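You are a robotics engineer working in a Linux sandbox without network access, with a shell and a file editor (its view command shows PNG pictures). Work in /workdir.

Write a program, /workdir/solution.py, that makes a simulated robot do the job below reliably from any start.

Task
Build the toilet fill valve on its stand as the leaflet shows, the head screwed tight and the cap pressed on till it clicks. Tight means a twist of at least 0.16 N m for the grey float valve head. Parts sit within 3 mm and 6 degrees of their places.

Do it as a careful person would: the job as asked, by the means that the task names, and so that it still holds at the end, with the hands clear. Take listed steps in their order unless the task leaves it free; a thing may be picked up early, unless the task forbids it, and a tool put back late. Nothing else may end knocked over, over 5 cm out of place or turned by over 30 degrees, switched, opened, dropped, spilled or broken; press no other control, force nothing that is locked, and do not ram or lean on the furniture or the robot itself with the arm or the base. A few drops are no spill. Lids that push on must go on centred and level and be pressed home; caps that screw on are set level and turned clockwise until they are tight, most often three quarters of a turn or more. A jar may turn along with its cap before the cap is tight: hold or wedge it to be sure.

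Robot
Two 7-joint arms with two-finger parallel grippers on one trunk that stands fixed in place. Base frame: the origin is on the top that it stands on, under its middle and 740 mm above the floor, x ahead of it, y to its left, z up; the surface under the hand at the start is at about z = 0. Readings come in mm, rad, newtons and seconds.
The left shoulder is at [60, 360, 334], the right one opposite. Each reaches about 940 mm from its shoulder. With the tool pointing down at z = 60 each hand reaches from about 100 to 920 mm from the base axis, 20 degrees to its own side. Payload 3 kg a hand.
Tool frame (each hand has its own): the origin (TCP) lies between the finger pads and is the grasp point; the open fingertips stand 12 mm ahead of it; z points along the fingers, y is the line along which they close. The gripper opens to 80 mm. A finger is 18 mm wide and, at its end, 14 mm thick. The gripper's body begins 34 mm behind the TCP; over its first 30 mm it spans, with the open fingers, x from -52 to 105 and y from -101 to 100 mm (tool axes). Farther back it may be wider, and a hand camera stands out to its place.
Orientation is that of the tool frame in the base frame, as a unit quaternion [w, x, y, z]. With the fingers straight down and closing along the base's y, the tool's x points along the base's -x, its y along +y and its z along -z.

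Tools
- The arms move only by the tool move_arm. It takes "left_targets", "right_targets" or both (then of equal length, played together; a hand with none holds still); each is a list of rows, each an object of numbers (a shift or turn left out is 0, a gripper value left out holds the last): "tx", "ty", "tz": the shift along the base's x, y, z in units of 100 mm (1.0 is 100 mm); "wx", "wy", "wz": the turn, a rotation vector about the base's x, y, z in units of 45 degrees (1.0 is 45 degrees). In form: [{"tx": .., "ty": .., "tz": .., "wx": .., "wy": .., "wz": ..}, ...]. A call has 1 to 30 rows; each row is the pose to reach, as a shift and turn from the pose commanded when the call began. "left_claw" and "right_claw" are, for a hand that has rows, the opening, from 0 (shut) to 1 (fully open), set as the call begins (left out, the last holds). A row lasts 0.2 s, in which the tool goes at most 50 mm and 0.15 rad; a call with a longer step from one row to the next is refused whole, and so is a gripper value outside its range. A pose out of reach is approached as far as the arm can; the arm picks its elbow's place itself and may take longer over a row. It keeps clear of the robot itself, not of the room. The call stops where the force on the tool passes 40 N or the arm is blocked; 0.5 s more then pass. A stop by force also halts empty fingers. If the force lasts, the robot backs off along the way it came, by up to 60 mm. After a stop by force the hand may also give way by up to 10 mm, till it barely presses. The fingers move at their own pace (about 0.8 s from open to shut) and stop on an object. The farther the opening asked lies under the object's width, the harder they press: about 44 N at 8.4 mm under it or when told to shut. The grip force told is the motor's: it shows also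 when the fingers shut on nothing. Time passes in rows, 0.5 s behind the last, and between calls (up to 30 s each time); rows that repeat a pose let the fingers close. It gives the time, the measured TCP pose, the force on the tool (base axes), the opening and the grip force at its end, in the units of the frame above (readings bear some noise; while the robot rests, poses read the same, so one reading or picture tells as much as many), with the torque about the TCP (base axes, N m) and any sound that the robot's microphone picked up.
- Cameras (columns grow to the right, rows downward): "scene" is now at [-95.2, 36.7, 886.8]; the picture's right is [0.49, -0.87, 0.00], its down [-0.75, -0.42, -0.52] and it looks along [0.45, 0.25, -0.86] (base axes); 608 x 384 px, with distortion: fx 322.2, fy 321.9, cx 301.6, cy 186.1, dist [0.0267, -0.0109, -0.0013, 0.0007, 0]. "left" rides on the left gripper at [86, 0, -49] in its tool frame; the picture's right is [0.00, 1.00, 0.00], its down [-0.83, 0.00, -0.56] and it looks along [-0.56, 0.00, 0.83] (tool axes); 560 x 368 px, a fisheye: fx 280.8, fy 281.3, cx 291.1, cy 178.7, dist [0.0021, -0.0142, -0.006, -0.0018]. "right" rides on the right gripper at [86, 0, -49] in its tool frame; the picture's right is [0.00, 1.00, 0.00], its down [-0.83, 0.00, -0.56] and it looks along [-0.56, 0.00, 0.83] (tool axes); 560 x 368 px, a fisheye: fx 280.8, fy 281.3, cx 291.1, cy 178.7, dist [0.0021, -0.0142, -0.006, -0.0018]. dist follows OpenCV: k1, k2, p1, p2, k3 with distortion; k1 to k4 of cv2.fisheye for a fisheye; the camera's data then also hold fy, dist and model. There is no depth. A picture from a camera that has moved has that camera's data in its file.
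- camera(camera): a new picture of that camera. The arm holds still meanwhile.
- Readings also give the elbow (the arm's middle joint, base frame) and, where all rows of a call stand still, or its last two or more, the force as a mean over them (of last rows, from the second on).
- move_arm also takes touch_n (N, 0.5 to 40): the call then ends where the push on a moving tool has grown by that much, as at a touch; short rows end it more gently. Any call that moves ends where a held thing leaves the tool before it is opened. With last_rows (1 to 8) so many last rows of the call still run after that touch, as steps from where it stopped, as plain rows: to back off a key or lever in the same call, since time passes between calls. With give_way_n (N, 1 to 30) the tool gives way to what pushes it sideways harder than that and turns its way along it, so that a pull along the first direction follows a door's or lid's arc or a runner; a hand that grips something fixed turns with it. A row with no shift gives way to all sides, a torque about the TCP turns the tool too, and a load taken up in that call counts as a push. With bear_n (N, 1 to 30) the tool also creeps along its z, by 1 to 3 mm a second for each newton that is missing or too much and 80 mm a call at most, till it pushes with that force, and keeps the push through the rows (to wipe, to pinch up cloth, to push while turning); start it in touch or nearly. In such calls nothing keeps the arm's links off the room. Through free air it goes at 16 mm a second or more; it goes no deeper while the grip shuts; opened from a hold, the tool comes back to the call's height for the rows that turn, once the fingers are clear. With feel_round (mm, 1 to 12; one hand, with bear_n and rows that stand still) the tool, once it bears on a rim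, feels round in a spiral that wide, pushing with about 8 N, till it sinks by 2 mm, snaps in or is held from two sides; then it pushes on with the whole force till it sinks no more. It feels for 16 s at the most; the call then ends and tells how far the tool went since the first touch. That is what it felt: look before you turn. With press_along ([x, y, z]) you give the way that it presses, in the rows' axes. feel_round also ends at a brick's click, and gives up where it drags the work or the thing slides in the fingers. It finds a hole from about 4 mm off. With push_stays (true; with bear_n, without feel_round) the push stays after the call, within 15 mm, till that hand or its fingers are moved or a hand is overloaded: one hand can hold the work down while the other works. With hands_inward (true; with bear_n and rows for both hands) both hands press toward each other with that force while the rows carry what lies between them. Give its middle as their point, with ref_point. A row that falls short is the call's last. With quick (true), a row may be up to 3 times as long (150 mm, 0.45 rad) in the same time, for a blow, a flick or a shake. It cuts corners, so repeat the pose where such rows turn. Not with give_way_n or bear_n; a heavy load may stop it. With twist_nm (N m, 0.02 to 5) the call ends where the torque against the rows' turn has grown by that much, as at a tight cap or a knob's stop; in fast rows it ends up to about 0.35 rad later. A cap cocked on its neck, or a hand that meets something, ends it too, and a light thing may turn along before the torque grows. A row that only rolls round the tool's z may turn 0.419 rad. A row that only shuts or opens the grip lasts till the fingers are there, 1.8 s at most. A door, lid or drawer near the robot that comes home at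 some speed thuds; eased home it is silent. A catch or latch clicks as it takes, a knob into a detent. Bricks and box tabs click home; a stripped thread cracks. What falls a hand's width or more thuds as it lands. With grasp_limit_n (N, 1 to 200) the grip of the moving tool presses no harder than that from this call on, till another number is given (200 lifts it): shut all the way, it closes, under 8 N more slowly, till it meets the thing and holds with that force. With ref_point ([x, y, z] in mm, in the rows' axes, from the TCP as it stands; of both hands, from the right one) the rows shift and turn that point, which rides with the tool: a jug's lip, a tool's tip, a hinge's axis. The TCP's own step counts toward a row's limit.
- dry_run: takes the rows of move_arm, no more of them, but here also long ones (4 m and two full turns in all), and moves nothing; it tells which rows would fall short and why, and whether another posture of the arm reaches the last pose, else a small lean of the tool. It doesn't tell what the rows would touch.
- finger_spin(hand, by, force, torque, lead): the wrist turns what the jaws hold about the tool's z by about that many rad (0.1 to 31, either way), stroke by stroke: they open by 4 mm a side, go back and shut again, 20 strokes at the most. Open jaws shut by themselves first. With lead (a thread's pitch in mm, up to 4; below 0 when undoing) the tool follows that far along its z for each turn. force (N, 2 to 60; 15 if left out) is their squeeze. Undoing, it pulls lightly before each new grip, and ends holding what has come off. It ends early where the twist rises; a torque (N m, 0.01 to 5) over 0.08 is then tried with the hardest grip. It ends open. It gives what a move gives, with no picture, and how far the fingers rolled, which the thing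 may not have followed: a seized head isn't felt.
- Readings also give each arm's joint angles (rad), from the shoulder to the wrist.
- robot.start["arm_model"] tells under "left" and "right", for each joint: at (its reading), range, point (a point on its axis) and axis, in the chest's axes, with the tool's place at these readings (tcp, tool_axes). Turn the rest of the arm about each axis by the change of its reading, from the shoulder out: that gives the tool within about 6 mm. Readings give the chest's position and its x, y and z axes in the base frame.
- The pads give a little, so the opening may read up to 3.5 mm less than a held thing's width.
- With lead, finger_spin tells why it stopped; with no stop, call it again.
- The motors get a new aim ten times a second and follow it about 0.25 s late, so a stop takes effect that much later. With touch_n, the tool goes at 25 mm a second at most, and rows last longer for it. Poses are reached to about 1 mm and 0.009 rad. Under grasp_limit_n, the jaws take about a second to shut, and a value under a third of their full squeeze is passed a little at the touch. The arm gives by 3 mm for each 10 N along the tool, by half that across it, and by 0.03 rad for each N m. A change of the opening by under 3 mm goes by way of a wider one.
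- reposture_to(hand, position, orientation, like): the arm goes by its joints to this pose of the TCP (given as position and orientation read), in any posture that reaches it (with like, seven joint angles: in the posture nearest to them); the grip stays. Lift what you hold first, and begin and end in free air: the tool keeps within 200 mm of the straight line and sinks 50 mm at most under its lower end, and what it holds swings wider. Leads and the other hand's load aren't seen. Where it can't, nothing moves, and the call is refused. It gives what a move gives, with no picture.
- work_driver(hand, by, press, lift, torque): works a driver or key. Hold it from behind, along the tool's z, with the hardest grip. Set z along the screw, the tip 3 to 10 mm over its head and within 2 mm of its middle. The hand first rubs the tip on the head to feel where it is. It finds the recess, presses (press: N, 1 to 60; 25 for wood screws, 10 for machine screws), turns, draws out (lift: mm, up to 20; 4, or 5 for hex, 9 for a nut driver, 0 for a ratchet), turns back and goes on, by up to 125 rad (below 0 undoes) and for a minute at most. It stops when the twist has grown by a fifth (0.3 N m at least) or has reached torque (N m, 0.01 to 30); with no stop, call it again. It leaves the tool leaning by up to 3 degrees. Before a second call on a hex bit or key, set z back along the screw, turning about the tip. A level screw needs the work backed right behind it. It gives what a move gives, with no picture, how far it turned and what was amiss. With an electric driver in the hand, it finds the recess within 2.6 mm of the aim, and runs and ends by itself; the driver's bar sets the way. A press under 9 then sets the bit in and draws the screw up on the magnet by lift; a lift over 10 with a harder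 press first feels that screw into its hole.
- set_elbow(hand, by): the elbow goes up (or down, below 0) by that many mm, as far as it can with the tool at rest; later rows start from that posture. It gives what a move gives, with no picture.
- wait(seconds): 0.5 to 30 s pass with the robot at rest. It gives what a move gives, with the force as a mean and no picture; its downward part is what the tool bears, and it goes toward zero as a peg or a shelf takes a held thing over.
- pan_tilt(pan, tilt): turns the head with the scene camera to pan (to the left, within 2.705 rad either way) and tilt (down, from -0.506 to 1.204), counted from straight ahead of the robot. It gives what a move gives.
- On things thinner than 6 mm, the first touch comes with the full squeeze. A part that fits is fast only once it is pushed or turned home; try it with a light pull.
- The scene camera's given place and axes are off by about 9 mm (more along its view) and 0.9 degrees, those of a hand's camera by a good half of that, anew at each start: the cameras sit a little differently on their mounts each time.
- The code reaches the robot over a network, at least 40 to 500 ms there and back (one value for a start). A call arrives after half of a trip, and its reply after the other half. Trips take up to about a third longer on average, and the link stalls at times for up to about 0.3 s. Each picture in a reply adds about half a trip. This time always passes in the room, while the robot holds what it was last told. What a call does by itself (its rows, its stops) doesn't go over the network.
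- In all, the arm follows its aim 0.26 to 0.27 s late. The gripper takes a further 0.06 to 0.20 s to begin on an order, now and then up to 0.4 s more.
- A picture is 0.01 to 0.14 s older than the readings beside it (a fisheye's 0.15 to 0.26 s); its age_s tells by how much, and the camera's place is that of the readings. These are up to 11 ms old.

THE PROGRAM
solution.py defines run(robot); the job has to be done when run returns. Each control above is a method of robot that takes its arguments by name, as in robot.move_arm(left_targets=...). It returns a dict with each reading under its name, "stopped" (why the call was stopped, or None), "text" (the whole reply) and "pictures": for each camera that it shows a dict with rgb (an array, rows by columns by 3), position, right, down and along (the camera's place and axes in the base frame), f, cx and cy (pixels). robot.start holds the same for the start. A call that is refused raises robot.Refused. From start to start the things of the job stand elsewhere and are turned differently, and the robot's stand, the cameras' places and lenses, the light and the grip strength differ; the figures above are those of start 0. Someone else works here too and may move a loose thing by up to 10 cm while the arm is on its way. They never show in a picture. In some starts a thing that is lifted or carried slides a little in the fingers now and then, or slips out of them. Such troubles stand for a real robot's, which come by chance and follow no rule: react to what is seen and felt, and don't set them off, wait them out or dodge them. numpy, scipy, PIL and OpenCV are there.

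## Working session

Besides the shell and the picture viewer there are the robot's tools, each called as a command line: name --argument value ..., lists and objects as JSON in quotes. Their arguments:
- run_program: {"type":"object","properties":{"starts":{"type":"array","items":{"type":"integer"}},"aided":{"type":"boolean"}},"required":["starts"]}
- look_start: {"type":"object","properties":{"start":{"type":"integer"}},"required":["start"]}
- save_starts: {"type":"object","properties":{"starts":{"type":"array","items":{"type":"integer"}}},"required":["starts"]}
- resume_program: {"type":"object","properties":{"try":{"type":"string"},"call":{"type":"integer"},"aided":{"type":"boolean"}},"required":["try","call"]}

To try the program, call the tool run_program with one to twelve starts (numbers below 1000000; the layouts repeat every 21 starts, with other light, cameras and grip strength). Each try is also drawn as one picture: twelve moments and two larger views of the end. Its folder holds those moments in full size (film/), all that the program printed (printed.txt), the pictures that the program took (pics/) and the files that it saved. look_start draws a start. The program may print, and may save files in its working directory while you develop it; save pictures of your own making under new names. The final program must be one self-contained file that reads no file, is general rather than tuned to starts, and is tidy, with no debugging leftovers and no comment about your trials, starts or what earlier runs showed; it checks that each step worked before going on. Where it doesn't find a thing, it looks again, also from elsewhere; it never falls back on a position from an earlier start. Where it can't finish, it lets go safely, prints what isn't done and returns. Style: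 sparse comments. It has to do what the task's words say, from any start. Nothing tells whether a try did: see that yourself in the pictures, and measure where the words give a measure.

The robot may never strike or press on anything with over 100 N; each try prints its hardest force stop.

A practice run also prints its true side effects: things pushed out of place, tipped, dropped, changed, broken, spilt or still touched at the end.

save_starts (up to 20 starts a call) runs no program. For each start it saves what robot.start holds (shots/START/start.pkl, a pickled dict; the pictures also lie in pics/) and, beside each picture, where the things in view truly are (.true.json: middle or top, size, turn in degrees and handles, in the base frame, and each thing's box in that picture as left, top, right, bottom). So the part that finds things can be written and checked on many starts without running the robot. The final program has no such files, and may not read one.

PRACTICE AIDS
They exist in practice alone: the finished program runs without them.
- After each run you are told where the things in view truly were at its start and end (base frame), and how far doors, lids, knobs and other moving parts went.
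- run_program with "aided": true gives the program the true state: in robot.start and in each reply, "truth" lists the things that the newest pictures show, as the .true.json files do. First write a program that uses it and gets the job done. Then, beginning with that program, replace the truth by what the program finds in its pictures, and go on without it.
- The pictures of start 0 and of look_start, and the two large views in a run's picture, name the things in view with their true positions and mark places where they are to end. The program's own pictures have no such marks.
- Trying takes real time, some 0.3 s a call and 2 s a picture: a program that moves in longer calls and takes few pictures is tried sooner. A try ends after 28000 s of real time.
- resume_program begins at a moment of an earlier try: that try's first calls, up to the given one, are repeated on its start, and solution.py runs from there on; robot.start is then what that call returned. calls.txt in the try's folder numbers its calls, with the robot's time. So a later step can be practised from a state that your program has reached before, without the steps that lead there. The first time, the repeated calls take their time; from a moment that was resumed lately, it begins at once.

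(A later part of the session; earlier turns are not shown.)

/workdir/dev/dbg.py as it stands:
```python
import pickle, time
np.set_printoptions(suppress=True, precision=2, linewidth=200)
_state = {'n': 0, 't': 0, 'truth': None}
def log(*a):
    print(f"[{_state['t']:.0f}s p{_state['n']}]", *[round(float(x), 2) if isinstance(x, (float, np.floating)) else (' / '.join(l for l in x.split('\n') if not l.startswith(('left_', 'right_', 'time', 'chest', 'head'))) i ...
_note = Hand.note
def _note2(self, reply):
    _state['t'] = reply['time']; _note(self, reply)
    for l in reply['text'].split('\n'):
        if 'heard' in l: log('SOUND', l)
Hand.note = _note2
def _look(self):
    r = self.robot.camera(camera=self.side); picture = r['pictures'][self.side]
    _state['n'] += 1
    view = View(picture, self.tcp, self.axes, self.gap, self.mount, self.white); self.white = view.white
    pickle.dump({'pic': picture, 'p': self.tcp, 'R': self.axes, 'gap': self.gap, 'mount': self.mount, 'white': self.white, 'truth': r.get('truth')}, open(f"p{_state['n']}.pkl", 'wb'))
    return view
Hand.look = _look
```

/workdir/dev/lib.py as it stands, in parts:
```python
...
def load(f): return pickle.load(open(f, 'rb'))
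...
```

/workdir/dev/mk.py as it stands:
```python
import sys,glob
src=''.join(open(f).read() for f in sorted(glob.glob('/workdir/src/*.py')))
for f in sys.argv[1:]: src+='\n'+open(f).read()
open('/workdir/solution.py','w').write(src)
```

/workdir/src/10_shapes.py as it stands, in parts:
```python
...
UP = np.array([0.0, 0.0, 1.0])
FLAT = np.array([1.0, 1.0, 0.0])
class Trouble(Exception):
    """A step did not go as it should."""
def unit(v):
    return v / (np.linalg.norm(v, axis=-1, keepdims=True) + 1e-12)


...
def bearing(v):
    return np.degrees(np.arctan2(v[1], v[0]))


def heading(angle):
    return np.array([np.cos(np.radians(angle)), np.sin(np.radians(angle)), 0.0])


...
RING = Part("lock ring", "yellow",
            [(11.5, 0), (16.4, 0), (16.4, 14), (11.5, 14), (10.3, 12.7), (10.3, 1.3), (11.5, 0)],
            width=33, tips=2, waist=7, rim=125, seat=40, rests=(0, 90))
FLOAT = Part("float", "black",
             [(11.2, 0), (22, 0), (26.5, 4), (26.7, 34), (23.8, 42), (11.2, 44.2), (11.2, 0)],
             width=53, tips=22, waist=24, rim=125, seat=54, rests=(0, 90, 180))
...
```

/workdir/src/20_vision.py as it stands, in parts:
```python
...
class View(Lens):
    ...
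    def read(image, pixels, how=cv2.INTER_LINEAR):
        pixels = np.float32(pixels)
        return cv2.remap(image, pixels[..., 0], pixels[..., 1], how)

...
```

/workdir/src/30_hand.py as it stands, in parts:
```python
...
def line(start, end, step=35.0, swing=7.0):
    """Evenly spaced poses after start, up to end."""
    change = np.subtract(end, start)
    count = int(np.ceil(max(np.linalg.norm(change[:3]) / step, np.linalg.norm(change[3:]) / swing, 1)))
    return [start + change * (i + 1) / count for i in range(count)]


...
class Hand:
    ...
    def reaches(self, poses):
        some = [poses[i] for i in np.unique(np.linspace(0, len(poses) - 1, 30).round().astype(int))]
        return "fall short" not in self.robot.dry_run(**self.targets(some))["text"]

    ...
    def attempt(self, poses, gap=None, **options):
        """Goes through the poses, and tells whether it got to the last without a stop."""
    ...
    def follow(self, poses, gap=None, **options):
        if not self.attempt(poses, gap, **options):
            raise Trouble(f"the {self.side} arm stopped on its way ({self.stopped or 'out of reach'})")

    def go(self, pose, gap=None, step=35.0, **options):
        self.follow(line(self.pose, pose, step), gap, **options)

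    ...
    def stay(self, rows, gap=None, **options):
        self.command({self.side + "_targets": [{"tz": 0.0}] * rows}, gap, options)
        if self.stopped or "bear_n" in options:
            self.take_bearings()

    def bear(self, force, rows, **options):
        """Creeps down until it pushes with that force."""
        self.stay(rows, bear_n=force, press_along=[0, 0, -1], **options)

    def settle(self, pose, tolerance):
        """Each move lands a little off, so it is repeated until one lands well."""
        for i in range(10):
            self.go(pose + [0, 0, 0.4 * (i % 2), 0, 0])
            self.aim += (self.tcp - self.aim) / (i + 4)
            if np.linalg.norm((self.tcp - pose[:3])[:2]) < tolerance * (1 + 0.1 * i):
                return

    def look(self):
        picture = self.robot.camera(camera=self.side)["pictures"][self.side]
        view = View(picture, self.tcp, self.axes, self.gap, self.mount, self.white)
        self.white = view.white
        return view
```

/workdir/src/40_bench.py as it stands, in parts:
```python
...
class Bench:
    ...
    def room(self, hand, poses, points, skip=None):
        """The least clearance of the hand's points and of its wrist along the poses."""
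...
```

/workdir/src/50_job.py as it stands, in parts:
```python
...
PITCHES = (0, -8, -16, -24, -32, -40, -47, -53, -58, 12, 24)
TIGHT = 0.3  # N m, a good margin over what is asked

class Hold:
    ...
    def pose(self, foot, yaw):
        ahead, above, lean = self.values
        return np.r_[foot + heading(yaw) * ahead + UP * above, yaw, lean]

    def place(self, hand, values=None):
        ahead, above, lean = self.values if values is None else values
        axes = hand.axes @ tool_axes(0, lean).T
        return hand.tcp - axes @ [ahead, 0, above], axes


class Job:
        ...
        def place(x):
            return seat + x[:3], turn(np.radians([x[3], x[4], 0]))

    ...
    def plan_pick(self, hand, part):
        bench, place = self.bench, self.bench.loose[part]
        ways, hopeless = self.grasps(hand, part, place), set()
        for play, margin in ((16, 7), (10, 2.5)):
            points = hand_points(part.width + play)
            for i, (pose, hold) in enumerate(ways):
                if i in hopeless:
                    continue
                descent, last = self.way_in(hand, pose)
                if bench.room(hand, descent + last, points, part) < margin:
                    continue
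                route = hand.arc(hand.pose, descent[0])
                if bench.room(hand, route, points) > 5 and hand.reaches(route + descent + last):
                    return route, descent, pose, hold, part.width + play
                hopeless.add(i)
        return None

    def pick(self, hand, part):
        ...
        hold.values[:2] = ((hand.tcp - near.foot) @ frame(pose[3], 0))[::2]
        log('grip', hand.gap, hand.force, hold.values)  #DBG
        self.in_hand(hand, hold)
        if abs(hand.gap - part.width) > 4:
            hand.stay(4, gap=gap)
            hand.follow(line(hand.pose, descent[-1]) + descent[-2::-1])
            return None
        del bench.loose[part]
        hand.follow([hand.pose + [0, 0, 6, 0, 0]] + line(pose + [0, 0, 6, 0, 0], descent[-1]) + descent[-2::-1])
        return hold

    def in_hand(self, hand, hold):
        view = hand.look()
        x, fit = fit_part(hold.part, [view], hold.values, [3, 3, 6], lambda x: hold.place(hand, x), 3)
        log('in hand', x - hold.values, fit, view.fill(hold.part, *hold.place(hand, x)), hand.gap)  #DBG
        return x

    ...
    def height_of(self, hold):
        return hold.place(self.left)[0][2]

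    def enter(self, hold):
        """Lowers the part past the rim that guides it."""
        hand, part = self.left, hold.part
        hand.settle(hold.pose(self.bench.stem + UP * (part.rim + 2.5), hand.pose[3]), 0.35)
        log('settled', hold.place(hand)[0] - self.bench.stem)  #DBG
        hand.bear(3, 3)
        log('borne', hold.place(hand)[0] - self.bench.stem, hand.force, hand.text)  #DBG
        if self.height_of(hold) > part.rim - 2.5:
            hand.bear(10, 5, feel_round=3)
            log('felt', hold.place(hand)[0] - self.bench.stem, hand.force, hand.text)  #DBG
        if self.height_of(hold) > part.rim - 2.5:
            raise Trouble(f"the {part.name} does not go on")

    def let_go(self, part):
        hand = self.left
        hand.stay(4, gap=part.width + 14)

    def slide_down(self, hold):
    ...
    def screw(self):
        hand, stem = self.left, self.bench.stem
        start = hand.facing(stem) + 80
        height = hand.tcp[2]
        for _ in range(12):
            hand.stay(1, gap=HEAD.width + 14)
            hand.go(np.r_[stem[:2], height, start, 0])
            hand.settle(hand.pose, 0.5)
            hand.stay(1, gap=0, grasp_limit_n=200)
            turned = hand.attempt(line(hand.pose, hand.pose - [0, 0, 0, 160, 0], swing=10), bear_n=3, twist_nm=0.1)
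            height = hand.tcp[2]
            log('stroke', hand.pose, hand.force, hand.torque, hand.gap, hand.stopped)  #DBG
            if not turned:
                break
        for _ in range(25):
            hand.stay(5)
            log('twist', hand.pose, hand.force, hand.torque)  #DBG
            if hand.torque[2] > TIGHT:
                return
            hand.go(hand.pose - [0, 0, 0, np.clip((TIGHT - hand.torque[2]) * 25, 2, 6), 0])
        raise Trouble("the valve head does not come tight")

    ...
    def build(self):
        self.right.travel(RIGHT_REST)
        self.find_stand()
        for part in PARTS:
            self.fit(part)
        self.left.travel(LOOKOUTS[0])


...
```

View /workdir/pics/m2.png

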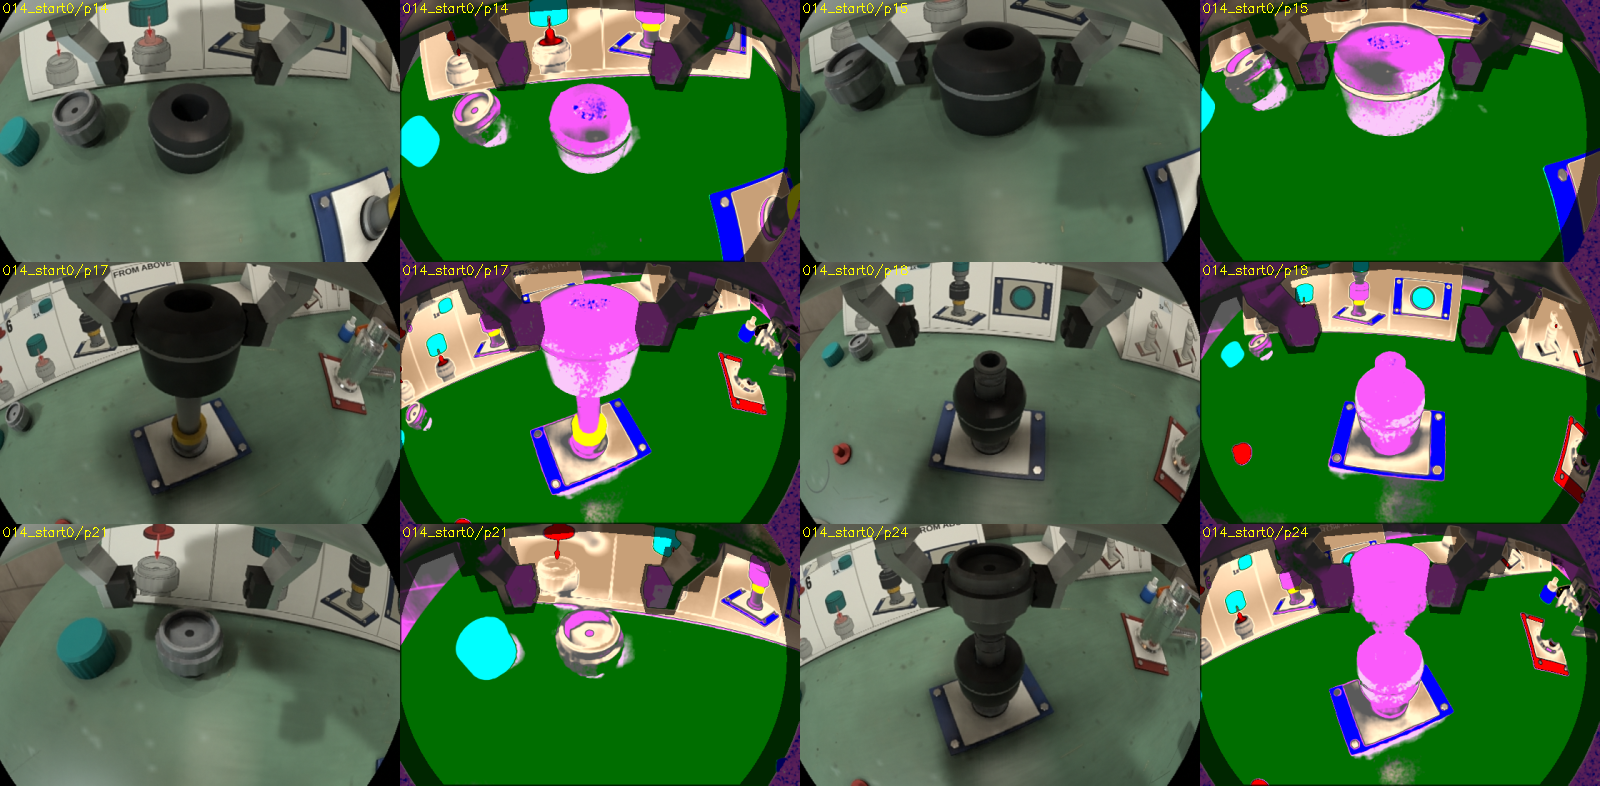

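resume_program --try "014_start0" --call 146 --aided true

```text
start 0: the program ran to its end; ended at 409 s after 73 calls; force stops 2, the hardest at 40 N; side effects: none; picture: runs/015_start0/film.png
truly, at the start (base frame, mm): yellow lock ring middle [370.0, 202.0, 7.0], turned -88.0 degrees; black float middle [386.0, 328.0, 22.0], turned -78.0 degrees; red diaphragm middle [232.0, 364.0, 10.0], turned -82.0 degrees; grey float valve head middle [405.0, 415.0, 19.0], turned -89.0 degrees; teal top cap middle [396.0, 496.0, 14.0], turned -81.0 degrees; fill valve leaflet middle [558.0, 307.0, 133.0], turned -89.0 degrees; mixer lever middle [249.0, -137.0, 128.0], turned -35.0 degrees; chrome dome middle [268.0, -110.0, 100.0], turned -35.0 degrees; mixer leaflet middle [547.0, -240.0, 133.0], turned -90.0 degrees
truly, at the end (base frame, mm): yellow lock ring middle [288.0, 180.0, 47.0], turned -61.0 degrees; black float middle [289.0, 180.0, 76.0], turned -96.0 degrees; red diaphragm middle [288.0, 180.0, 153.0], turned -104.0 degrees; grey float valve head middle [288.0, 180.0, 130.0], turned -120.0 degrees; teal top cap middle [396.0, 496.0, 14.0], turned -81.0 degrees; mixer lever middle [249.0, -137.0, 128.0], turned -35.0 degrees; chrome dome middle [268.0, -110.0, 100.0], turned -35.0 degrees; fill valve leaflet middle [558.0, 307.0, 133.0], turned -89.0 degrees; mixer leaflet middle [547.0, -240.0, 133.0], turned -90.0 degrees; new cartridge middle [357.0, -246.0, 33.0], turned -35.0 degrees; scrap tray middle [318.0, -365.0, 13.0], turned -90.0 degrees
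0.25 -0.51  0.2 ] 0.79 0.9 10.8
[302s p5] in hand [-0.02 -1.29  0.39] 0.7 0.89 10.8
[307s p5] 0 0 [  0.26  -0.12 142.5 ] [-0.2  0.4  0.9]
[312s p5] 0 0.6 [  0.49   0.09 142.3 ] [-0.5  0.2  0.7]
[316s p5] 0 1.2 [  1.21  -0.1  147.6 ] [-0.1 -0.1  0.8]
[320s p5] 0 2.0 [  2.28   0.82 148.1 ] [ 0.5 -0.3  0.3]
[326s p5]    felt [ -0.37  -0.01 142.3 ] [-0.4 -0.1  0.9] left joints allow a turn about the tool's z of: [3.491, -1.92] / the left tool went since the first touch: [-2.4, 0.3, -6.0] / stops so far: 2, the hardest at 40 N / stopped in row 5 (left hand): it sank and bears again, or is held from two sides; the commanded pose is now the measured one
[327s p6] in hand [ 0.85 -3.37 -0.98] 0.65 0.9 10.8
[332s p6] 90 0.6 [  0.15   0.51 142.1 ] [-1.  -0.1  0.5]
[336s p6] 90 1.2 [  0.07   1.29 147.2 ] [-0.3  0.2 -0.4]
[340s p6] 90 2.0 [ -0.12   1.43 147.3 ] [ 0.1 -0.9  0.5]
[347s p6]    felt [ -0.29  -0.4  142.21] [-0.6  0.9  0.7] left joints allow a turn about the tool's z of: [3.491, -1.745] / the left tool went since the first touch: [-0.9, -1.5, -4.7] / stops so far: 2, the hardest at 40 N / stopped in row 5 (left hand): it sank and bears again, or is held from two sides; the commanded pose is now the measured one
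[348s p7] in hand [ 1.05 -3.93 -1.32] 0.64 0.85 10.8
[353s p7] 180 0.6 [ -0.34  -0.32 141.8 ] [-0.2 -0.1  0.5]
[358s p7] 180 1.2 [ -0.53   0.41 142.1 ] [-0.5  0.2  0.1]
[363s p7] 180 2.0 [ -1.71   0.12 147.3 ] [-0.3  0.1  1.2]
[368s p7]    felt [ -0.7    0.27 142.  ] [ 0.  -0.7  0.5] left joints allow a turn about the tool's z of: [3.491, -1.745] / the left tool went since the first touch: [0.7, 0.0, -4.7] / stops so far: 2, the hardest at 40 N / stopped in row 5 (left hand): it sank and bears again, or is held from two sides; the commanded pose is now the measured one
[369s p8] in hand [ 1.16 -4.55  1.24] 0.52 0.95 10.8
[374s p8] 270 0.6 [ -0.09  -0.5  142.1 ] [ 0.3 -0.5 -0.2]
[378s p8] 270 1.2 [  0.48  -1.25 147.  ] [ 0.1  0.9 -0.3]
[383s p8] 270 2.0 [ -0.18  -1.45 147.2 ] [0.7 1.1 0.6]
[391s p8]    felt [ -0.37  -0.38 142.21] [0.4 1.7 1.8] left joints allow a turn about the tool's z of: [3.491, -1.745] / the left tool went since the first touch: [-0.2, 0.6, -4.8] / stops so far: 2, the hardest at 40 N / stopped in row 5 (left hand): it sank and bears again, or is held from two sides; the commanded pose is now the measured one
[392s p9] in hand [ 1.16 -4.21 -1.63] 0.55 0.84 10.8
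[409s p11] inspect diaphragm [ 0.47 -0.4   0.26 -2.31 -1.98] 0.61 0.93
```

```bash
cd /workdir; python3 - <<'E'
s=open('src/50_job.py').read()
s=s.replace('''                if bench.room(hand, route, points) > 5 and hand.reaches(route + descent + last):
''','''                beyond = pose + np.r_[7 * unit((hand.base - pose[:3]) * FLAT), 0, 0]
                if bench.room(hand, route, points) > 5 and hand.reaches(route + descent + last + [beyond]):
''')
a=s.index("    def enter(self"); b=s.index("    def let_go")
s=s[:a]+'''    def enter(self, hold):
        """Lowers the part past the rim that guides it."""
        hand, part, stem = self.left, hold.part, self.bench.stem
        yaw = hand.pose[3]
        for shift, angle in [(0, 0)] + [(r, a) for r in (1.3, 2.6) for a in (0, 180, 60, 240, 120, 300)]:
            spot = stem + heading(yaw + angle) * shift
            hand.go(hold.pose(spot + UP * (part.rim + 4), yaw))
            hand.attempt(line(hand.pose, hold.pose(spot + UP * (part.rim - 12), yaw), 1.5), touch_n=6)
            log('touched', hold.place(hand)[0] - stem, hand.force, hand.stopped and hand.stopped[:70])  #DBG
            if hand.stopped and self.height_of(hold) > part.rim - 3.5 and part not in (RING, FLOAT):
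                hand.bear(10, 5, feel_round=3)
                log('felt', hold.place(hand)[0] - stem, hand.force, hand.text)  #DBG
            if self.height_of(hold) < part.rim - 3.5:
                return
        raise Trouble(f"the {part.name} does not go on")

'''+s[b:]
s=s.replace('''            hand.settle(hand.pose, 0.5)
''','')
s=s.replace('''            hand.stay(5)
            log('twist\'''','''            hand.stay(10)
            log('twist\'''')
s=s.replace("TIGHT = 0.3 ","TIGHT = 0.35 ")
s=s.replace('''        hand.follow([hand.pose + [0, 0, 6, 0, 0]] + line(pose + [0, 0, 6, 0, 0], descent[-1]) + descent[-2::-1])
        return hold''','''        hand.follow([hand.pose + [0, 0, 6, 0, 0]] + line(pose + [0, 0, 6, 0, 0], descent[-1]) + descent[-2::-1])
        self.in_hand(hand, hold)  #DBG
        return hold''')
open('src/50_job.py','w').write(s)
s=open('src/30_hand.py').read()
a=s.index("    def settle("); b=s.index("    def look(")
s=s[:a]+s[b:]
open('src/30_hand.py','w').write(s)
E
cat > dev/x_run.py <<'E'
import sys, io, contextlib
def run(robot):
    job = Job(robot)
    with open('log.txt', 'w') as f, contextlib.redirect_stdout(f):
        try:
            job.build(); msg = 'done'
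        except Trouble as t:
            msg = 'TROUBLE ' + str(t); log(msg, job.left.text); job.left.look(); job.left.stay(10); job.left.look()
    print(msg[:200])
E
python3 dev/mk.py dev/dbg.py dev/x_run.py
```

```text
(no output)
```

run_program --starts '[0,1,2,3,4,5,6,7]' --aided true

```text
start 0: the program ran to its end; ended at 250 s after 118 calls; force stops 0; side effects: none; picture: runs/016_start0/film.png
truly, at the start (base frame, mm): yellow lock ring middle [370.0, 202.0, 7.0], turned -88.0 degrees; black float middle [386.0, 328.0, 22.0], turned -78.0 degrees; red diaphragm middle [232.0, 364.0, 10.0], turned -82.0 degrees; grey float valve head middle [405.0, 415.0, 19.0], turned -89.0 degrees; teal top cap middle [396.0, 496.0, 14.0], turned -81.0 degrees; fill valve leaflet middle [558.0, 307.0, 133.0], turned -89.0 degrees; mixer lever middle [249.0, -137.0, 128.0], turned -35.0 degrees; chrome dome middle [268.0, -110.0, 100.0], turned -35.0 degrees; mixer leaflet middle [547.0, -240.0, 133.0], turned -90.0 degrees
truly, at the end (base frame, mm): yellow lock ring middle [288.0, 180.0, 47.0], turned -85.0 degrees; black float middle [287.0, 180.0, 76.0], turned -98.0 degrees; red diaphragm middle [232.0, 364.0, 10.0], turned -82.0 degrees; grey float valve head middle [288.0, 180.0, 131.0], turned -2.0 degrees; teal top cap middle [396.0, 496.0, 14.0], turned -81.0 degrees; chrome dome middle [268.0, -110.0, 100.0], turned -35.0 degrees; mixer lever middle [249.0, -137.0, 128.0], turned -35.0 degrees; fill valve leaflet middle [558.0, 307.0, 133.0], turned -89.0 degrees; mixer leaflet middle [547.0, -240.0, 133.0], turned -90.0 degrees; new cartridge middle [357.0, -246.0, 33.0], turned -35.0 degrees; scrap tray middle [318.0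, -365.0, 13.0], turned -90.0 degrees
TROUBLE the left arm stopped on its way (out of reach)

start 1: the program ran to its end; ended at 231 s after 145 calls; force stops 0; side effects: none; picture: runs/016_start1/film.png
truly, at the start (base frame, mm): yellow lock ring middle [278.0, 323.0, 7.0], turned -95.0 degrees; black float middle [406.0, 278.0, 22.0], turned -103.0 degrees; red diaphragm middle [204.0, 274.0, 10.0], turned -65.0 degrees; grey float valve head middle [383.0, 367.0, 19.0], turned -71.0 degrees; teal top cap middle [296.0, 497.0, 14.0], turned -51.0 degrees; fill valve leaflet middle [565.0, 338.0, 133.0], turned -94.0 degrees; mixer leaflet middle [547.0, -240.0, 133.0], turned -90.0 degrees
truly, at the end (base frame, mm): yellow lock ring middle [288.0, 180.0, 47.0], turned -102.0 degrees; black float middle [289.0, 180.0, 76.0], turned -113.0 degrees; red diaphragm middle [204.0, 274.0, 10.0], turned -65.0 degrees; grey float valve head middle [288.0, 180.0, 130.0], turned -96.0 degrees; teal top cap middle [296.0, 497.0, 14.0], turned -51.0 degrees; fill valve leaflet middle [565.0, 338.0, 133.0], turned -94.0 degrees; mixer lever middle [249.0, -137.0, 128.0], turned -35.0 degrees; chrome dome middle [268.0, -110.0, 100.0], turned -35.0 degrees; mixer leaflet middle [547.0, -240.0, 133.0], turned -90.0 degrees; new cartridge middle [357.0, -246.0, 33.0], turned -35.0 degrees; scrap tray middle [318.0, -365.0, 13.0], turned -90.0 degrees
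TROUBLE the diaphragm is out of reach

start 2: the program ran to its end; ended at 258 s after 140 calls; force stops 0; side effects: none; picture: runs/016_start2/film.png
truly, at the start (base frame, mm): yellow lock ring middle [198.0, 171.0, 7.0], turned -50.0 degrees; black float middle [389.0, 333.0, 22.0], turned -84.0 degrees; red diaphragm middle [169.0, 263.0, 10.0], turned -81.0 degrees; grey float valve head middle [399.0, 427.0, 19.0], turned -95.0 degrees; teal top cap middle [336.0, 463.0, 14.0], turned -86.0 degrees; mixer leaflet middle [547.0, -240.0, 133.0], turned -90.0 degrees; fill valve leaflet middle [546.0, 299.0, 133.0], turned -91.0 degrees; mixer lever middle [249.0, -137.0, 128.0], turned -35.0 degrees; chrome dome middle [268.0, -110.0, 100.0], turned -35.0 degrees
truly, at the end (base frame, mm): yellow lock ring middle [288.0, 180.0, 47.0], turned -80.0 degrees; black float middle [288.0, 180.0, 76.0], turned -103.0 degrees; red diaphragm middle [169.0, 263.0, 10.0], turned -81.0 degrees; grey float valve head middle [288.0, 180.0, 130.0], turned -129.0 degrees; teal top cap middle [336.0, 463.0, 14.0], turned -86.0 degrees; fill valve leaflet middle [546.0, 299.0, 133.0], turned -91.0 degrees; mixer lever middle [249.0, -137.0, 128.0], turned -35.0 degrees; chrome dome middle [268.0, -110.0, 100.0], turned -35.0 degrees; mixer leaflet middle [547.0, -240.0, 133.0], turned -90.0 degrees; new cartridge middle [357.0, -246.0, 33.0], turned -35.0 degrees; scrap tray middle [318.0, -365.0, 13.0], turned -90.0 degrees
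TROUBLE the left arm stopped on its way (out of reach)

start 3: the program ran to its end; ended at 29 s after 16 calls; force stops 0; side effects: none; picture: runs/016_start3/film.png
truly, at the start (base frame, mm): yellow lock ring middle [219.0, 321.0, 7.0], turned -74.0 degrees; black float middle [383.0, 217.0, 22.0], turned -101.0 degrees; red diaphragm middle [158.0, 271.0, 10.0], turned -90.0 degrees; grey float valve head middle [401.0, 330.0, 19.0], turned -106.0 degrees; teal top cap middle [360.0, 433.0, 14.0], turned -111.0 degrees; fill valve leaflet middle [568.0, 282.0, 133.0], turned -87.0 degrees; mixer lever middle [249.0, -137.0, 128.0], turned -35.0 degrees; chrome dome middle [268.0, -110.0, 100.0], turned -35.0 degrees; mixer leaflet middle [547.0, -240.0, 133.0], turned -90.0 degrees
truly, at the end (base frame, mm): yellow lock ring middle [219.0, 321.0, 7.0], turned -74.0 degrees; black float middle [383.0, 217.0, 22.0], turned -101.0 degrees; red diaphragm middle [158.0, 271.0, 10.0], turned -90.0 degrees; grey float valve head middle [401.0, 330.0, 19.0], turned -106.0 degrees; teal top cap middle [360.0, 433.0, 14.0], turned -111.0 degrees; mixer lever middle [249.0, -137.0, 128.0], turned -35.0 degrees; fill valve leaflet middle [568.0, 282.0, 133.0], turned -87.0 degrees; chrome dome middle [268.0, -110.0, 100.0], turned -35.0 degrees; mixer leaflet middle [547.0, -240.0, 133.0], turned -90.0 degrees; new cartridge middle [357.0, -246.0, 33.0], turned -35.0 degrees; scrap tray middle [318.0, -365.0, 13.0], turned -90.0 degrees
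TROUBLE the left arm stopped on its way (out of reach)

start 4: the program ran to its end; ended at 90 s after 57 calls; force stops 0; side effects: none; picture: runs/016_start4/film.png
truly, at the start (base frame, mm): yellow lock ring middle [200.0, 282.0, 7.0], turned -81.0 degrees; black float middle [371.0, 252.0, 22.0], turned -82.0 degrees; red diaphragm middle [403.0, 354.0, 10.0], turned -52.0 degrees; grey float valve head middle [396.0, 441.0, 19.0], turned -105.0 degrees; teal top cap middle [276.0, 512.0, 14.0], turned -118.0 degrees; fill valve leaflet middle [559.0, 334.0, 133.0], turned -85.0 degrees; mixer lever middle [249.0, -137.0, 128.0], turned -35.0 degrees; chrome dome middle [268.0, -110.0, 100.0], turned -35.0 degrees; mixer leaflet middle [547.0, -240.0, 133.0], turned -90.0 degrees
truly, at the end (base frame, mm): yellow lock ring middle [288.0, 180.0, 47.0], turned -124.0 degrees; black float middle [392.0, 276.0, 22.0], turned -96.0 degrees; red diaphragm middle [403.0, 354.0, 10.0], turned -52.0 degrees; grey float valve head middle [396.0, 441.0, 19.0], turned -105.0 degrees; teal top cap middle [276.0, 512.0, 14.0], turned -118.0 degrees; fill valve leaflet middle [559.0, 334.0, 133.0], turned -85.0 degrees; mixer lever middle [249.0, -137.0, 128.0], turned -35.0 degrees; chrome dome middle [268.0, -110.0, 100.0], turned -35.0 degrees; mixer leaflet middle [547.0, -240.0, 133.0], turned -90.0 degrees; new cartridge middle [357.0, -246.0, 33.0], turned -35.0 degrees; scrap tray middle [318.0, -365.0, 13.0], turned -90.0 degrees
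TROUBLE the left arm stopped on its way (stopped in row 8 (left hand): the held thing left the tool; the commanded pose is now the measured one)

start 5: the program ran to its end; ended at 112 s after 85 calls; force stops 0; side effects: none; picture: runs/016_start5/film.png
truly, at the start (base frame, mm): yellow lock ring middle [201.0, 288.0, 7.0], turned -118.0 degrees; black float middle [390.0, 279.0, 22.0], turned -107.0 degrees; red diaphragm middle [368.0, 356.0, 10.0], turned -63.0 degrees; grey float valve head middle [389.0, 418.0, 19.0], turned -91.0 degrees; teal top cap middle [338.0, 491.0, 14.0], turned -113.0 degrees; fill valve leaflet middle [551.0, 315.0, 133.0], turned -94.0 degrees; mixer lever middle [249.0, -137.0, 128.0], turned -35.0 degrees; chrome dome middle [268.0, -110.0, 100.0], turned -35.0 degrees; mixer leaflet middle [547.0, -240.0, 133.0], turned -90.0 degrees
truly, at the end (base frame, mm): yellow lock ring middle [288.0, 180.0, 47.0], turned -169.0 degrees; black float middle [288.0, 181.0, 76.0], turned -113.0 degrees; red diaphragm middle [368.0, 356.0, 10.0], turned -63.0 degrees; grey float valve head middle [390.0, 420.0, 19.0], turned -91.0 degrees; teal top cap middle [338.0, 491.0, 14.0], turned -113.0 degrees; fill valve leaflet middle [551.0, 315.0, 133.0], turned -94.0 degrees; mixer lever middle [249.0, -137.0, 128.0], turned -35.0 degrees; chrome dome middle [268.0, -110.0, 100.0], turned -35.0 degrees; mixer leaflet middle [547.0, -240.0, 133.0], turned -90.0 degrees; new cartridge middle [357.0, -246.0, 33.0], turned -35.0 degrees; scrap tray middle [318.0, -365.0, 13.0], turned -90.0 degrees
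TROUBLE the left arm stopped on its way (stopped in row 2 (left hand): the held thing left the tool; the commanded pose is now the measured one)

start 6: the program ran to its end; ended at 326 s after 191 calls; force stops 0; side effects: none; picture: runs/016_start6/film.png
truly, at the start (base frame, mm): yellow lock ring middle [302.0, 289.0, 7.0], turned -64.0 degrees; black float middle [386.0, 320.0, 22.0], turned -102.0 degrees; red diaphragm middle [192.0, 304.0, 10.0], turned -112.0 degrees; grey float valve head middle [398.0, 403.0, 19.0], turned -90.0 degrees; teal top cap middle [324.0, 483.0, 14.0], turned -110.0 degrees; fill valve leaflet middle [547.0, 383.0, 133.0], turned -86.0 degrees; mixer leaflet middle [547.0, -240.0, 133.0], turned -90.0 degrees; mixer lever middle [249.0, -137.0, 128.0], turned -35.0 degrees; chrome dome middle [268.0, -110.0, 100.0], turned -35.0 degrees
truly, at the end (base frame, mm): yellow lock ring middle [288.0, 180.0, 47.0], turned 11.0 degrees; black float middle [288.0, 180.0, 76.0], turned -89.0 degrees; grey float valve head middle [288.0, 180.0, 130.0], turned -121.0 degrees; teal top cap middle [288.0, 180.0, 155.0], turned -158.0 degrees; mixer lever middle [249.0, -137.0, 128.0], turned -35.0 degrees; chrome dome middle [268.0, -110.0, 100.0], turned -35.0 degrees; mixer leaflet middle [547.0, -240.0, 133.0], turned -90.0 degrees; fill valve leaflet middle [547.0, 383.0, 133.0], turned -86.0 degrees; new cartridge middle [357.0, -246.0, 33.0], turned -35.0 degrees; scrap tray middle [318.0, -365.0, 13.0], turned -90.0 degrees
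TROUBLE the left arm stopped on its way (out of reach)

start 7: the program ran to its end; ended at 30 s after 17 calls; force stops 0; side effects: none; picture: runs/016_start7/film.png
truly, at the start (base frame, mm): yellow lock ring middle [191.0, 287.0, 7.0], turned -106.0 degrees; black float middle [400.0, 218.0, 22.0], turned -82.0 degrees; red diaphragm middle [388.0, 291.0, 10.0], turned -79.0 degrees; grey float valve head middle [403.0, 360.0, 19.0], turned -72.0 degrees; teal top cap middle [233.0, 428.0, 14.0], turned -81.0 degrees; fill valve leaflet middle [557.0, 278.0, 133.0], turned -89.0 degrees; mixer lever middle [249.0, -137.0, 128.0], turned -35.0 degrees; chrome dome middle [268.0, -110.0, 100.0], turned -35.0 degrees; mixer leaflet middle [547.0, -240.0, 133.0], turned -90.0 degrees
truly, at the end (base frame, mm): yellow lock ring middle [191.0, 287.0, 7.0], turned -106.0 degrees; black float middle [400.0, 218.0, 22.0], turned -82.0 degrees; red diaphragm middle [388.0, 291.0, 10.0], turned -79.0 degrees; grey float valve head middle [403.0, 360.0, 19.0], turned -72.0 degrees; teal top cap middle [233.0, 428.0, 14.0], turned -81.0 degrees; mixer lever middle [249.0, -137.0, 128.0], turned -35.0 degrees; fill valve leaflet middle [557.0, 278.0, 133.0], turned -89.0 degrees; chrome dome middle [268.0, -110.0, 100.0], turned -35.0 degrees; mixer leaflet middle [547.0, -240.0, 133.0], turned -90.0 degrees; new cartridge middle [357.0, -246.0, 33.0], turned -35.0 degrees; scrap tray middle [318.0, -365.0, 13.0], turned -90.0 degrees
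TROUBLE the lock ring is out of reach
```

```bash
cd /workdir; for s in 0 2 3 4 5 6; do echo == $s; grep -v -e stroke -e twist runs/016_start$s/log.txt | tail -7 | cut -c1-380; done; echo; grep -h -e "in hand" runs/016_start{4,5}/log.txt | cut -c1-100; grep -e stroke -e twist runs/016_start0/log.txt | cut -c1-200
```

```text
== 0
[141s p24] grip 42.5 [0.  0.4 0.3] [-0.29 25.9   0.  ]
[141s p25] in hand [-0.06 -0.33  0.5 ] 0.51 0.64 42.5
[145s p26] in hand [ 0.11 -0.4   0.43] 0.53 0.82 42.5
[149s p27] in hand [-0.04 -0.26  0.76] 0.5 0.65 42.5
[153s p27] touched [ -0.01   0.06 122.7 ] [-0.4 -1.2 -0.3] stopped in row 6 (left hand): the force on the tool changed by as much
[158s p27] felt [ -0.68   0.35 117.1 ] [0.1 0.  0.7] left joints allow a turn about the tool's z of: [2.094, -1.396] / the left tool went since the first touch: [0.0, 0.0, 0.0] / stopped in row 5 (left hand): it sank and bears again, or is held from two sides; the commanded pose is now the measured one
[245s p27] TROUBLE the left arm stopped on its way (out of reach) left joints allow a turn about the tool's z of: [2.094, -0.175]
== 2
[126s p24] grip 42.9 [ 0.5  0.1 -0.6] [-0.1 26.6  0. ]
[126s p25] in hand [0.32 0.06 0.23] 0.45 0.61 42.9
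[129s p26] in hand [ 0.41 -0.11  0.37] 0.44 0.82 42.9
[132s p27] in hand [0.14 0.02 0.89] 0.45 0.53 42.9
[136s p27] touched [ -0.13   0.33 117.2 ] [-0.8  0.4  0.2] stopped in row 10 (left hand): the force on the tool changed by as muc
[252s p29] inspect valve head [-0.14 -0.47 -0.28 -0.76  0.04] 0.53 0.65
[254s p29] TROUBLE the left arm stopped on its way (out of reach) left joints allow a turn about the tool's z of: [3.665, -3.142]
== 3
[24s p5] calibrate [-2.95 -0.09 -4.65  0.04 -0.07  0.16] [287.7  179.71  -0.08] 0.77
[26s p5] TROUBLE the left arm stopped on its way (out of reach) left joints allow a turn about the tool's z of: [4.712, -3.142]
== 4
[71s p14] survey ('float', [371.4, 252.8], 0, 0.6) ('diaphragm', [403.3, 354.8], 0, 0.85) ('top cap', [276.7, 512.1], 0, 0.76) ('valve head', [396.3, 442.0], 0, 0.37)
[71s p14] plan [371.39 252.75  34.   -19.     0.  ] [ 0. 34.  0.] 69
[76s p15] near [370.76 251.94] 0.53
[79s p16] at [370.81 251.88] 0.35 [370.7 251.4  32.5]
[83s p16] grip 53.1 [ 0.   1.  -0.2] [-0.1 32.5  0. ]
[83s p17] in hand [ 0.15  0.07 -1.  ] 0.53 0.63 53.1
[86s p17] TROUBLE the left arm stopped on its way (stopped in row 8 (left hand): the held thing left the tool; the commanded pose is now the measured one) left joints allow a turn about the tool's z of: [3.491, -2.793] / stopped in row 8 (left hand): the held thing left the tool; the commanded pose is now the measured one
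== 5
[99s p23] near [388.29 417.89] 0.43
[102s p24] at [386.83 418.47] 0.42 [387.7 418.2  25.7]
[105s p24] grip 42.6 [ 0.7  0.5 -0.2] [-0.27 26.2   0.  ]
[105s p25] in hand [ 0.36 -0.44  0.34] 0.46 0.79 42.6
[108s p25] SOUND heard: thud
[108s p26] in hand [ 4.09 -2.2  -1.39] 0.11 0 40.8
[109s p26] TROUBLE the left arm stopped on its way (stopped in row 2 (left hand): the held thing left the tool; the commanded pose is now the measured one) left joints allow a turn about the tool's z of: [4.363, -2.793] / stopped in row 2 (left hand): the held thing left the tool; the commanded pose is now the measured one
== 6
[308s p42] in hand [-0.28  0.74 -0.31] 0.55 0.69 43.0
[311s p43] in hand [-0.16  0.69 -0.5 ] 0.64 0.85 43.0
[314s p43] touched [ -0.01   0.42 146.9 ] [ 0.2  0.8 -0.6] stopped in row 7 (left hand): the force on the tool changed by as much
[317s p43] SOUND heard: snap
[317s p43] felt [ -0.39   0.37 141.  ] [ 0.1 -0.4  0.7] left joints allow a turn about the tool's z of: [3.491, -2.618] / the left tool went since the first touch: [-0.8, -0.1, -5.5] / heard: snap / stopped in row 5 (left hand): it sank and bears again, or is held from two sides; the commanded pose is now the measured one
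[320s p43] pressed [ -0.39   0.37 140.9 ] [-6.5  2.7 18.8] left joints allow a turn about the tool's z of: [3.491, -2.618]
[323s p43] TROUBLE the left arm stopped on its way (out of reach) left joints allow a turn about the tool's z of: [4.712, -2.618]

[42s p9] in hand [ 0.15 -1.68  0.4 ] 0.47 0.95 32.9
[46s p10] in hand [ 0.11 -1.49  0.01] 0.52 1.0 32.9
[49s p11] in hand [ 0.14 -1.69  0.29] 0.55 1.0 32.9
[83s p17] in hand [ 0.15  0.07 -1.  ] 0.53 0.63 53.1
[35s p9] in hand [ 0.52 -0.51  0.43] 0.68 0.98 32.9
[38s p10] in hand [ 0.51 -0.45  0.25] 0.76 1.0 32.9
[40s p11] in hand [ 0.57 -0.7   0.54] 0.78 1.0 32.9
[71s p17] in hand [ 0.71 -0.31 -0.79] 0.58 0.79 52.8
[74s p18] in hand [ 0.46 -0.28  0.08] 0.54 0.47 52.8
[76s p19] in hand [ 0.92 -0.09 -0.73] 0.52 0.56 52.2
[105s p25] in hand [ 0.36 -0.44  0.34] 0.46 0.79 42.6
[108s p26] in hand [ 4.09 -2.2  -1.39] 0.11 0 40.8
[169s p27] stroke [ 288.4   180.5   142.1  -118.41    0.1 ] [-2.7  4.1  4.8] [ 0.07 -0.02 -0.01] 42.5 None
[182s p27] stroke [ 287.9   180.2   140.4  -118.31   -0.18] [2.2 1.8 0.2] [ 0.   -0.04 -0.05] 42.5 None
[196s p27] stroke [ 288.2   180.5   139.1  -118.15    0.1 ] [1.8 5.3 1. ] [ 0.1   0.01 -0.03] 42.3 None
[209s p27] stroke [ 288.3   180.6   137.7  -118.31   -0.22] [-2.1  8.3  4.4] [-0.14 -0.64 -0.03] 42.4 None
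[223s p27] stroke [ 288.7   181.4   136.2  -118.31   -0.16] [ 4.7 13.4  0.3] [ 0.22 -0.11 -0.05] 42.8 None
[237s p27] stroke [ 289.3   182.2   134.9  -118.15    0.  ] [ 6.2 17.5 -0.1] [ 0.22 -0.16 -0.03] 43.0 None
```

```bash
cd /workdir/dev; python3 - <<'E'
from lib import *
np.set_printoptions(suppress=True,precision=1)
for s,n in ((3,5),(2,29),(6,43),(0,27)):
    for k in (n,n+1,n+2):
        d=load(f'../runs/016_start{s}/p{k}.pkl'); R=d['R']; yaw=bearing(R[:,1])-90
        print(s,k,d['p'],round(yaw),round(np.degrees(np.arctan2(R[:,2]@heading(yaw),-R[2,2]))))
E
cd ..; tail -6 runs/016_start3/calls.txt; tail -6 runs/016_start2/calls.txt
```

```text
3 5 [289.5 184.  160.8] -29 0
3 6 [373.6 348.4 316.4] 0 -25
3 7 [373.5 348.2 316.4] 0 -25
2 29 [288.8 180.1 184.8] 7 0
2 30 [372.  353.9 318. ] 0 -25
2 31 [371.9 353.5 317.9] 0 -25
6 43 [285.2 179.6 190.6] -23 0
6 44 [288.  181.  198.4] -23 0
6 45 [288.1 180.9 198.1] -23 0
0 27 [287.4 180.  161.8] -23 0
0 28 [285.  175.1 135.1] 42 0
0 29 [285.  175.2 135.1] 42 0
11 22.6 s camera
12 23.8 s move_arm
13 26.5 s move_arm
14 26.6 s camera
15 29.4 s move_arm
16 29.4 s camera
135 250.6 s camera
136 251.8 s move_arm
137 254.2 s move_arm
138 254.4 s camera
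139 257.4 s move_arm
140 257.6 s camera
```

View /workdir/runs/016_start3/film.png

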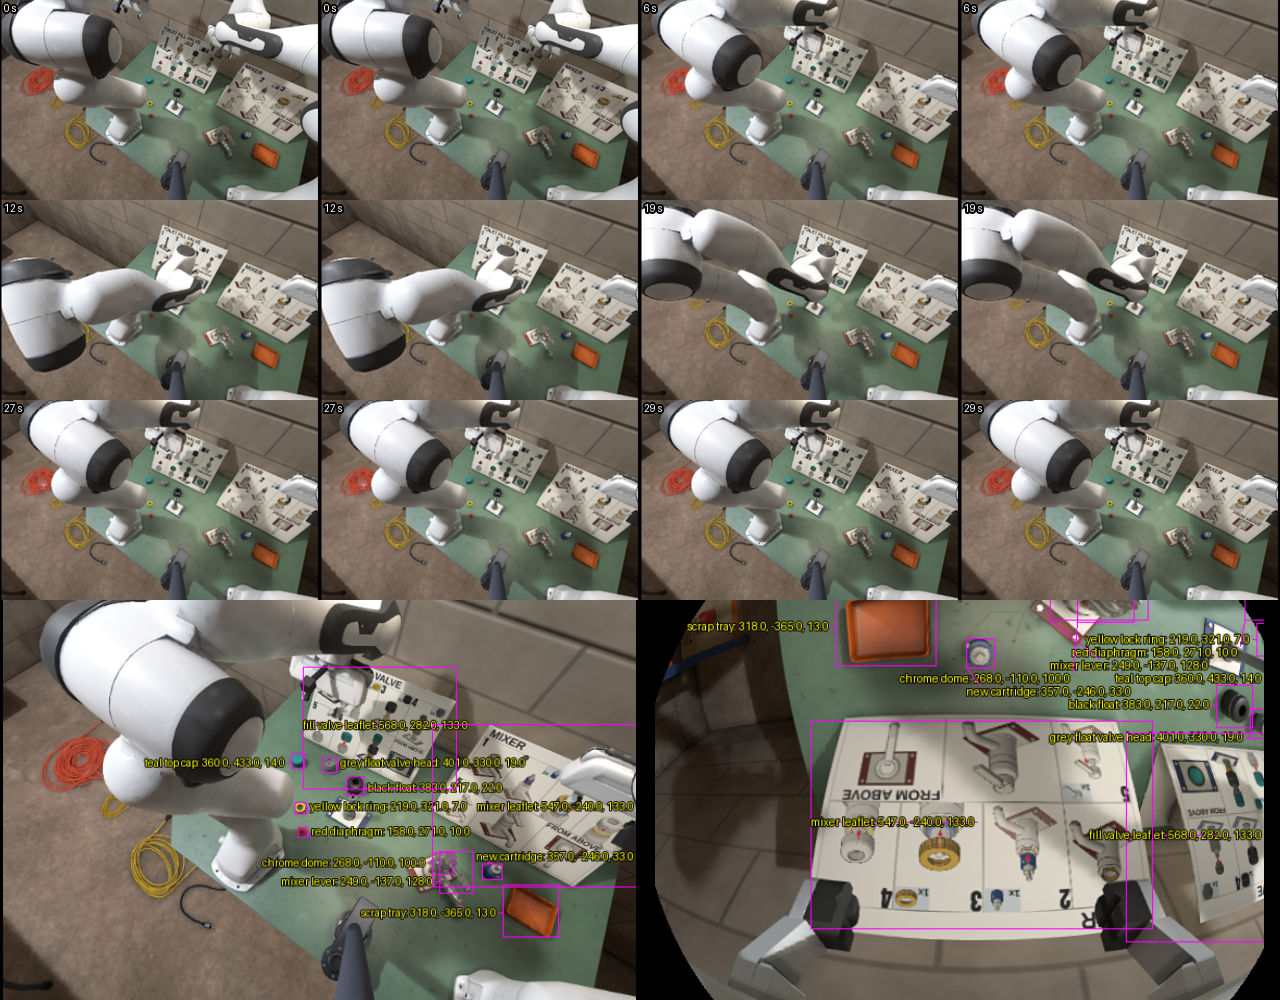

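```bash
cd /workdir/dev; python3 - <<'E'
from lib import *
np.set_printoptions(suppress=True,precision=1,linewidth=200)
for d in sorted(glob.glob('../runs/012_*'))[:8]:
    print(d[-7:],*[load(f'{d}/{n}.pkl')['p']-t for n,t in (('v0',[370,350,320]),('v1',[400,450,300]),('c0',[288,181,200]),('c1',[288,181,250]),('c2',[288,181,200]))])
for d in sorted(glob.glob('../runs/016_*')):
    P=[load(f)['p']-[370,350,320] for f in sorted(glob.glob(d+'/p*.pkl'),key=lambda f:int(f.split('/p')[-1][:-4]))]
    print(d[-7:],*[p for p in P if np.linalg.norm(p)<15])
E
grep -h "^\[.*\] at " ../runs/016_start*/log.txt -B1 | grep -v '^--' | paste - - | cut -c1-130 | head -24
```

```text
_start1 [ 0.1 -0.2 -1. ] [0.3 0.6 1. ] [-0.5 -0.4  0.5] [-0.2  0.1 -0.1] [ 0.2  0.1 -0.3]
start11 [ 1.6  1.3 -0.4] [-0.4  0.   0.1] [-0.3 -1.4  2.2] [-0.6  0.4 -1.5] [-0.3  0.5 -0.5]
start13 [ 1.1 -1.8  0.2] [-1.1  0.7  0.6] [-0.5  0.3 -0.3] [ 0.8  1.  -0.8] [-0.4 -0.7  0.4]
start15 [ 1.4  0.8 -0.2] [-1.1 -0.7  0.6] [-2.2  0.1  0.2] [ 2.  -0.6 -0.6] [-1.1 -0.5  0. ]
start18 [ 2.1  0.1 -1.2] [-0.6  0.   2. ] [ 1.7 -1.3 -1.5] [-0.4  0.6  0.1] [-0.3  0.2  0.1]
_start2 [ 0.1 -1.6 -1. ] [-0.3  0.9  1.9] [ 0.3 -2.6  0.1] [ 0.7  2.5 -1.9] [-0.2  0.9  0.5]
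_start3 [-2.  -3.4 -0.3] [-1.6  3.6  0.3] [ 2.7  0.5 -0.9] [ 0.6 -0.7 -0.5] [-0.2 -0.5  1. ]
start30 [ 0.4 -1.6  0.3] [-0.4  2.7 -3.3] [ 0.  -2.   3.6] [0.9 1.  0.6] [-0.7 -0.8 -2.5]
_start0 [ 0.4 -1.8 -0.3] [-1.2 -0.3  0.7] [-0.1 -0.2 -1.1] [ 0.3 -0.5 -0.4]
_start1 [ 0.2 -0.8 -0.1] [-1.4  1.6  0.7] [ 0.1 -0.7 -0.6] [0.  0.5 0.2] [-1.   0.4  0.1] [-1.   0.4  0.1] [-1.3  0.1 -0.1]
_start2 [ 1.2 -2.4 -2.1] [-1.1  0.3  1.9] [-0.1 -1.1 -0.3] [-1.3  1.   1. ] [ 2.   3.9 -2. ] [ 1.9  3.5 -2.1]
_start3 [-2.  -0.2 -0.4] [ 3.6 -1.6 -3.6] [ 3.5 -1.8 -3.6]
_start4 [ 0.6  0.1 -0.8] [-1.9 -0.2 -0.1] [-1.   0.9  0.4]
_start5 [-0.8  0.3  0.7] [-0.1  0.4  3. ] [0.5 0.5 0.6] [ 0.   0.8 -1.2]
_start6 [-0.1 -1.4  1.7] [-0.8  0.8 -1.4] [-0.6  0.3 -1.9] [-0.5 -0.3  1.8] [-0.9 -1.   1.9] [-0.5  0.  -0.3]
_start7 [-0.4 -1.2 -0.4] [-0.3  1.4  0.7] [-0.3  1.4  0.7] [-0.4  1.5  0.7]
[35s p7] near [370.03 201.7 ] 0.59	[39s p8] at [370.39 201.55] 0.59 [370.4 202.2  15.4]
[90s p15] near [386.04 327.81] 0.47	[94s p16] at [385.39 327.33] 0.37 [386.  327.8  33.4]
[133s p23] near [403.95 415.46] 0.23	[137s p24] at [404.26 414.99] 0.28 [403.6 415.6  25.7]
[30s p7] near [277.67 322.74] 0.4	[33s p8] at [277.22 322.68] 0.51 [278.2 322.2  16.3]
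[70s p15] near [405.88 277.95] 0.37	[72s p16] at [404.23 278.18] 0.32 [405.8 277.9  33.7]
[103s p23] near [382.68 366.7 ] 0.38	[105s p24] at [381.92 366.63] 0.28 [382.9 367.   25.6]
[32s p7] near [197.68 171.26] 0.49	[35s p8] at [197.84 171.12] 0.52 [197.5 172.4  15.3]
[81s p15] near [388.42 332.44] 0.34	[84s p16] at [388.3  332.32] 0.45 [387.9 332.3  33.6]
[119s p23] near [398.61 426.35] 0.13	[122s p24] at [398.14 426.32] 0.29 [398.7 425.6  26.5]
[35s p7] near [200.01 281.48] 0.55	[39s p8] at [200.07 281.47] 0.55 [200.6 281.7  17.2]
[76s p15] near [370.76 251.94] 0.53	[79s p16] at [370.81 251.88] 0.35 [370.7 251.4  32.5]
[30s p7] near [200.9  287.58] 0.71	[32s p8] at [200.51 287.65] 0.57 [200.4 287.2  16.6]
[66s p15] near [389.69 278.65] 0.49	[68s p16] at [389.67 278.91] 0.43 [389.7 278.   34. ]
[99s p23] near [388.29 417.89] 0.43	[102s p24] at [386.83 418.47] 0.42 [387.7 418.2  25.7]
[32s p7] near [302.1  289.05] 0.66	[35s p8] at [301.98 288.9 ] 0.63 [302.  288.8  15.8]
[79s p15] near [385.53 319.79] 0.55	[82s p16] at [385.17 320.22] 0.4 [384.9 320.5  33.9]
[114s p23] near [397.13 402.79] 0.19	[117s p24] at [397.68 402.26] 0.23 [396.3 401.7  24. ]
[255s p31] near [191.31 303.53] 0.66	[258s p32] at [191.28 303.64] 0.73 [191.2 304.   21.6]
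[298s p39] near [323.2  482.81] 0.69	[301s p40] at [322.49 482.46] 0.52 [323.5 481.6  18.2]
```

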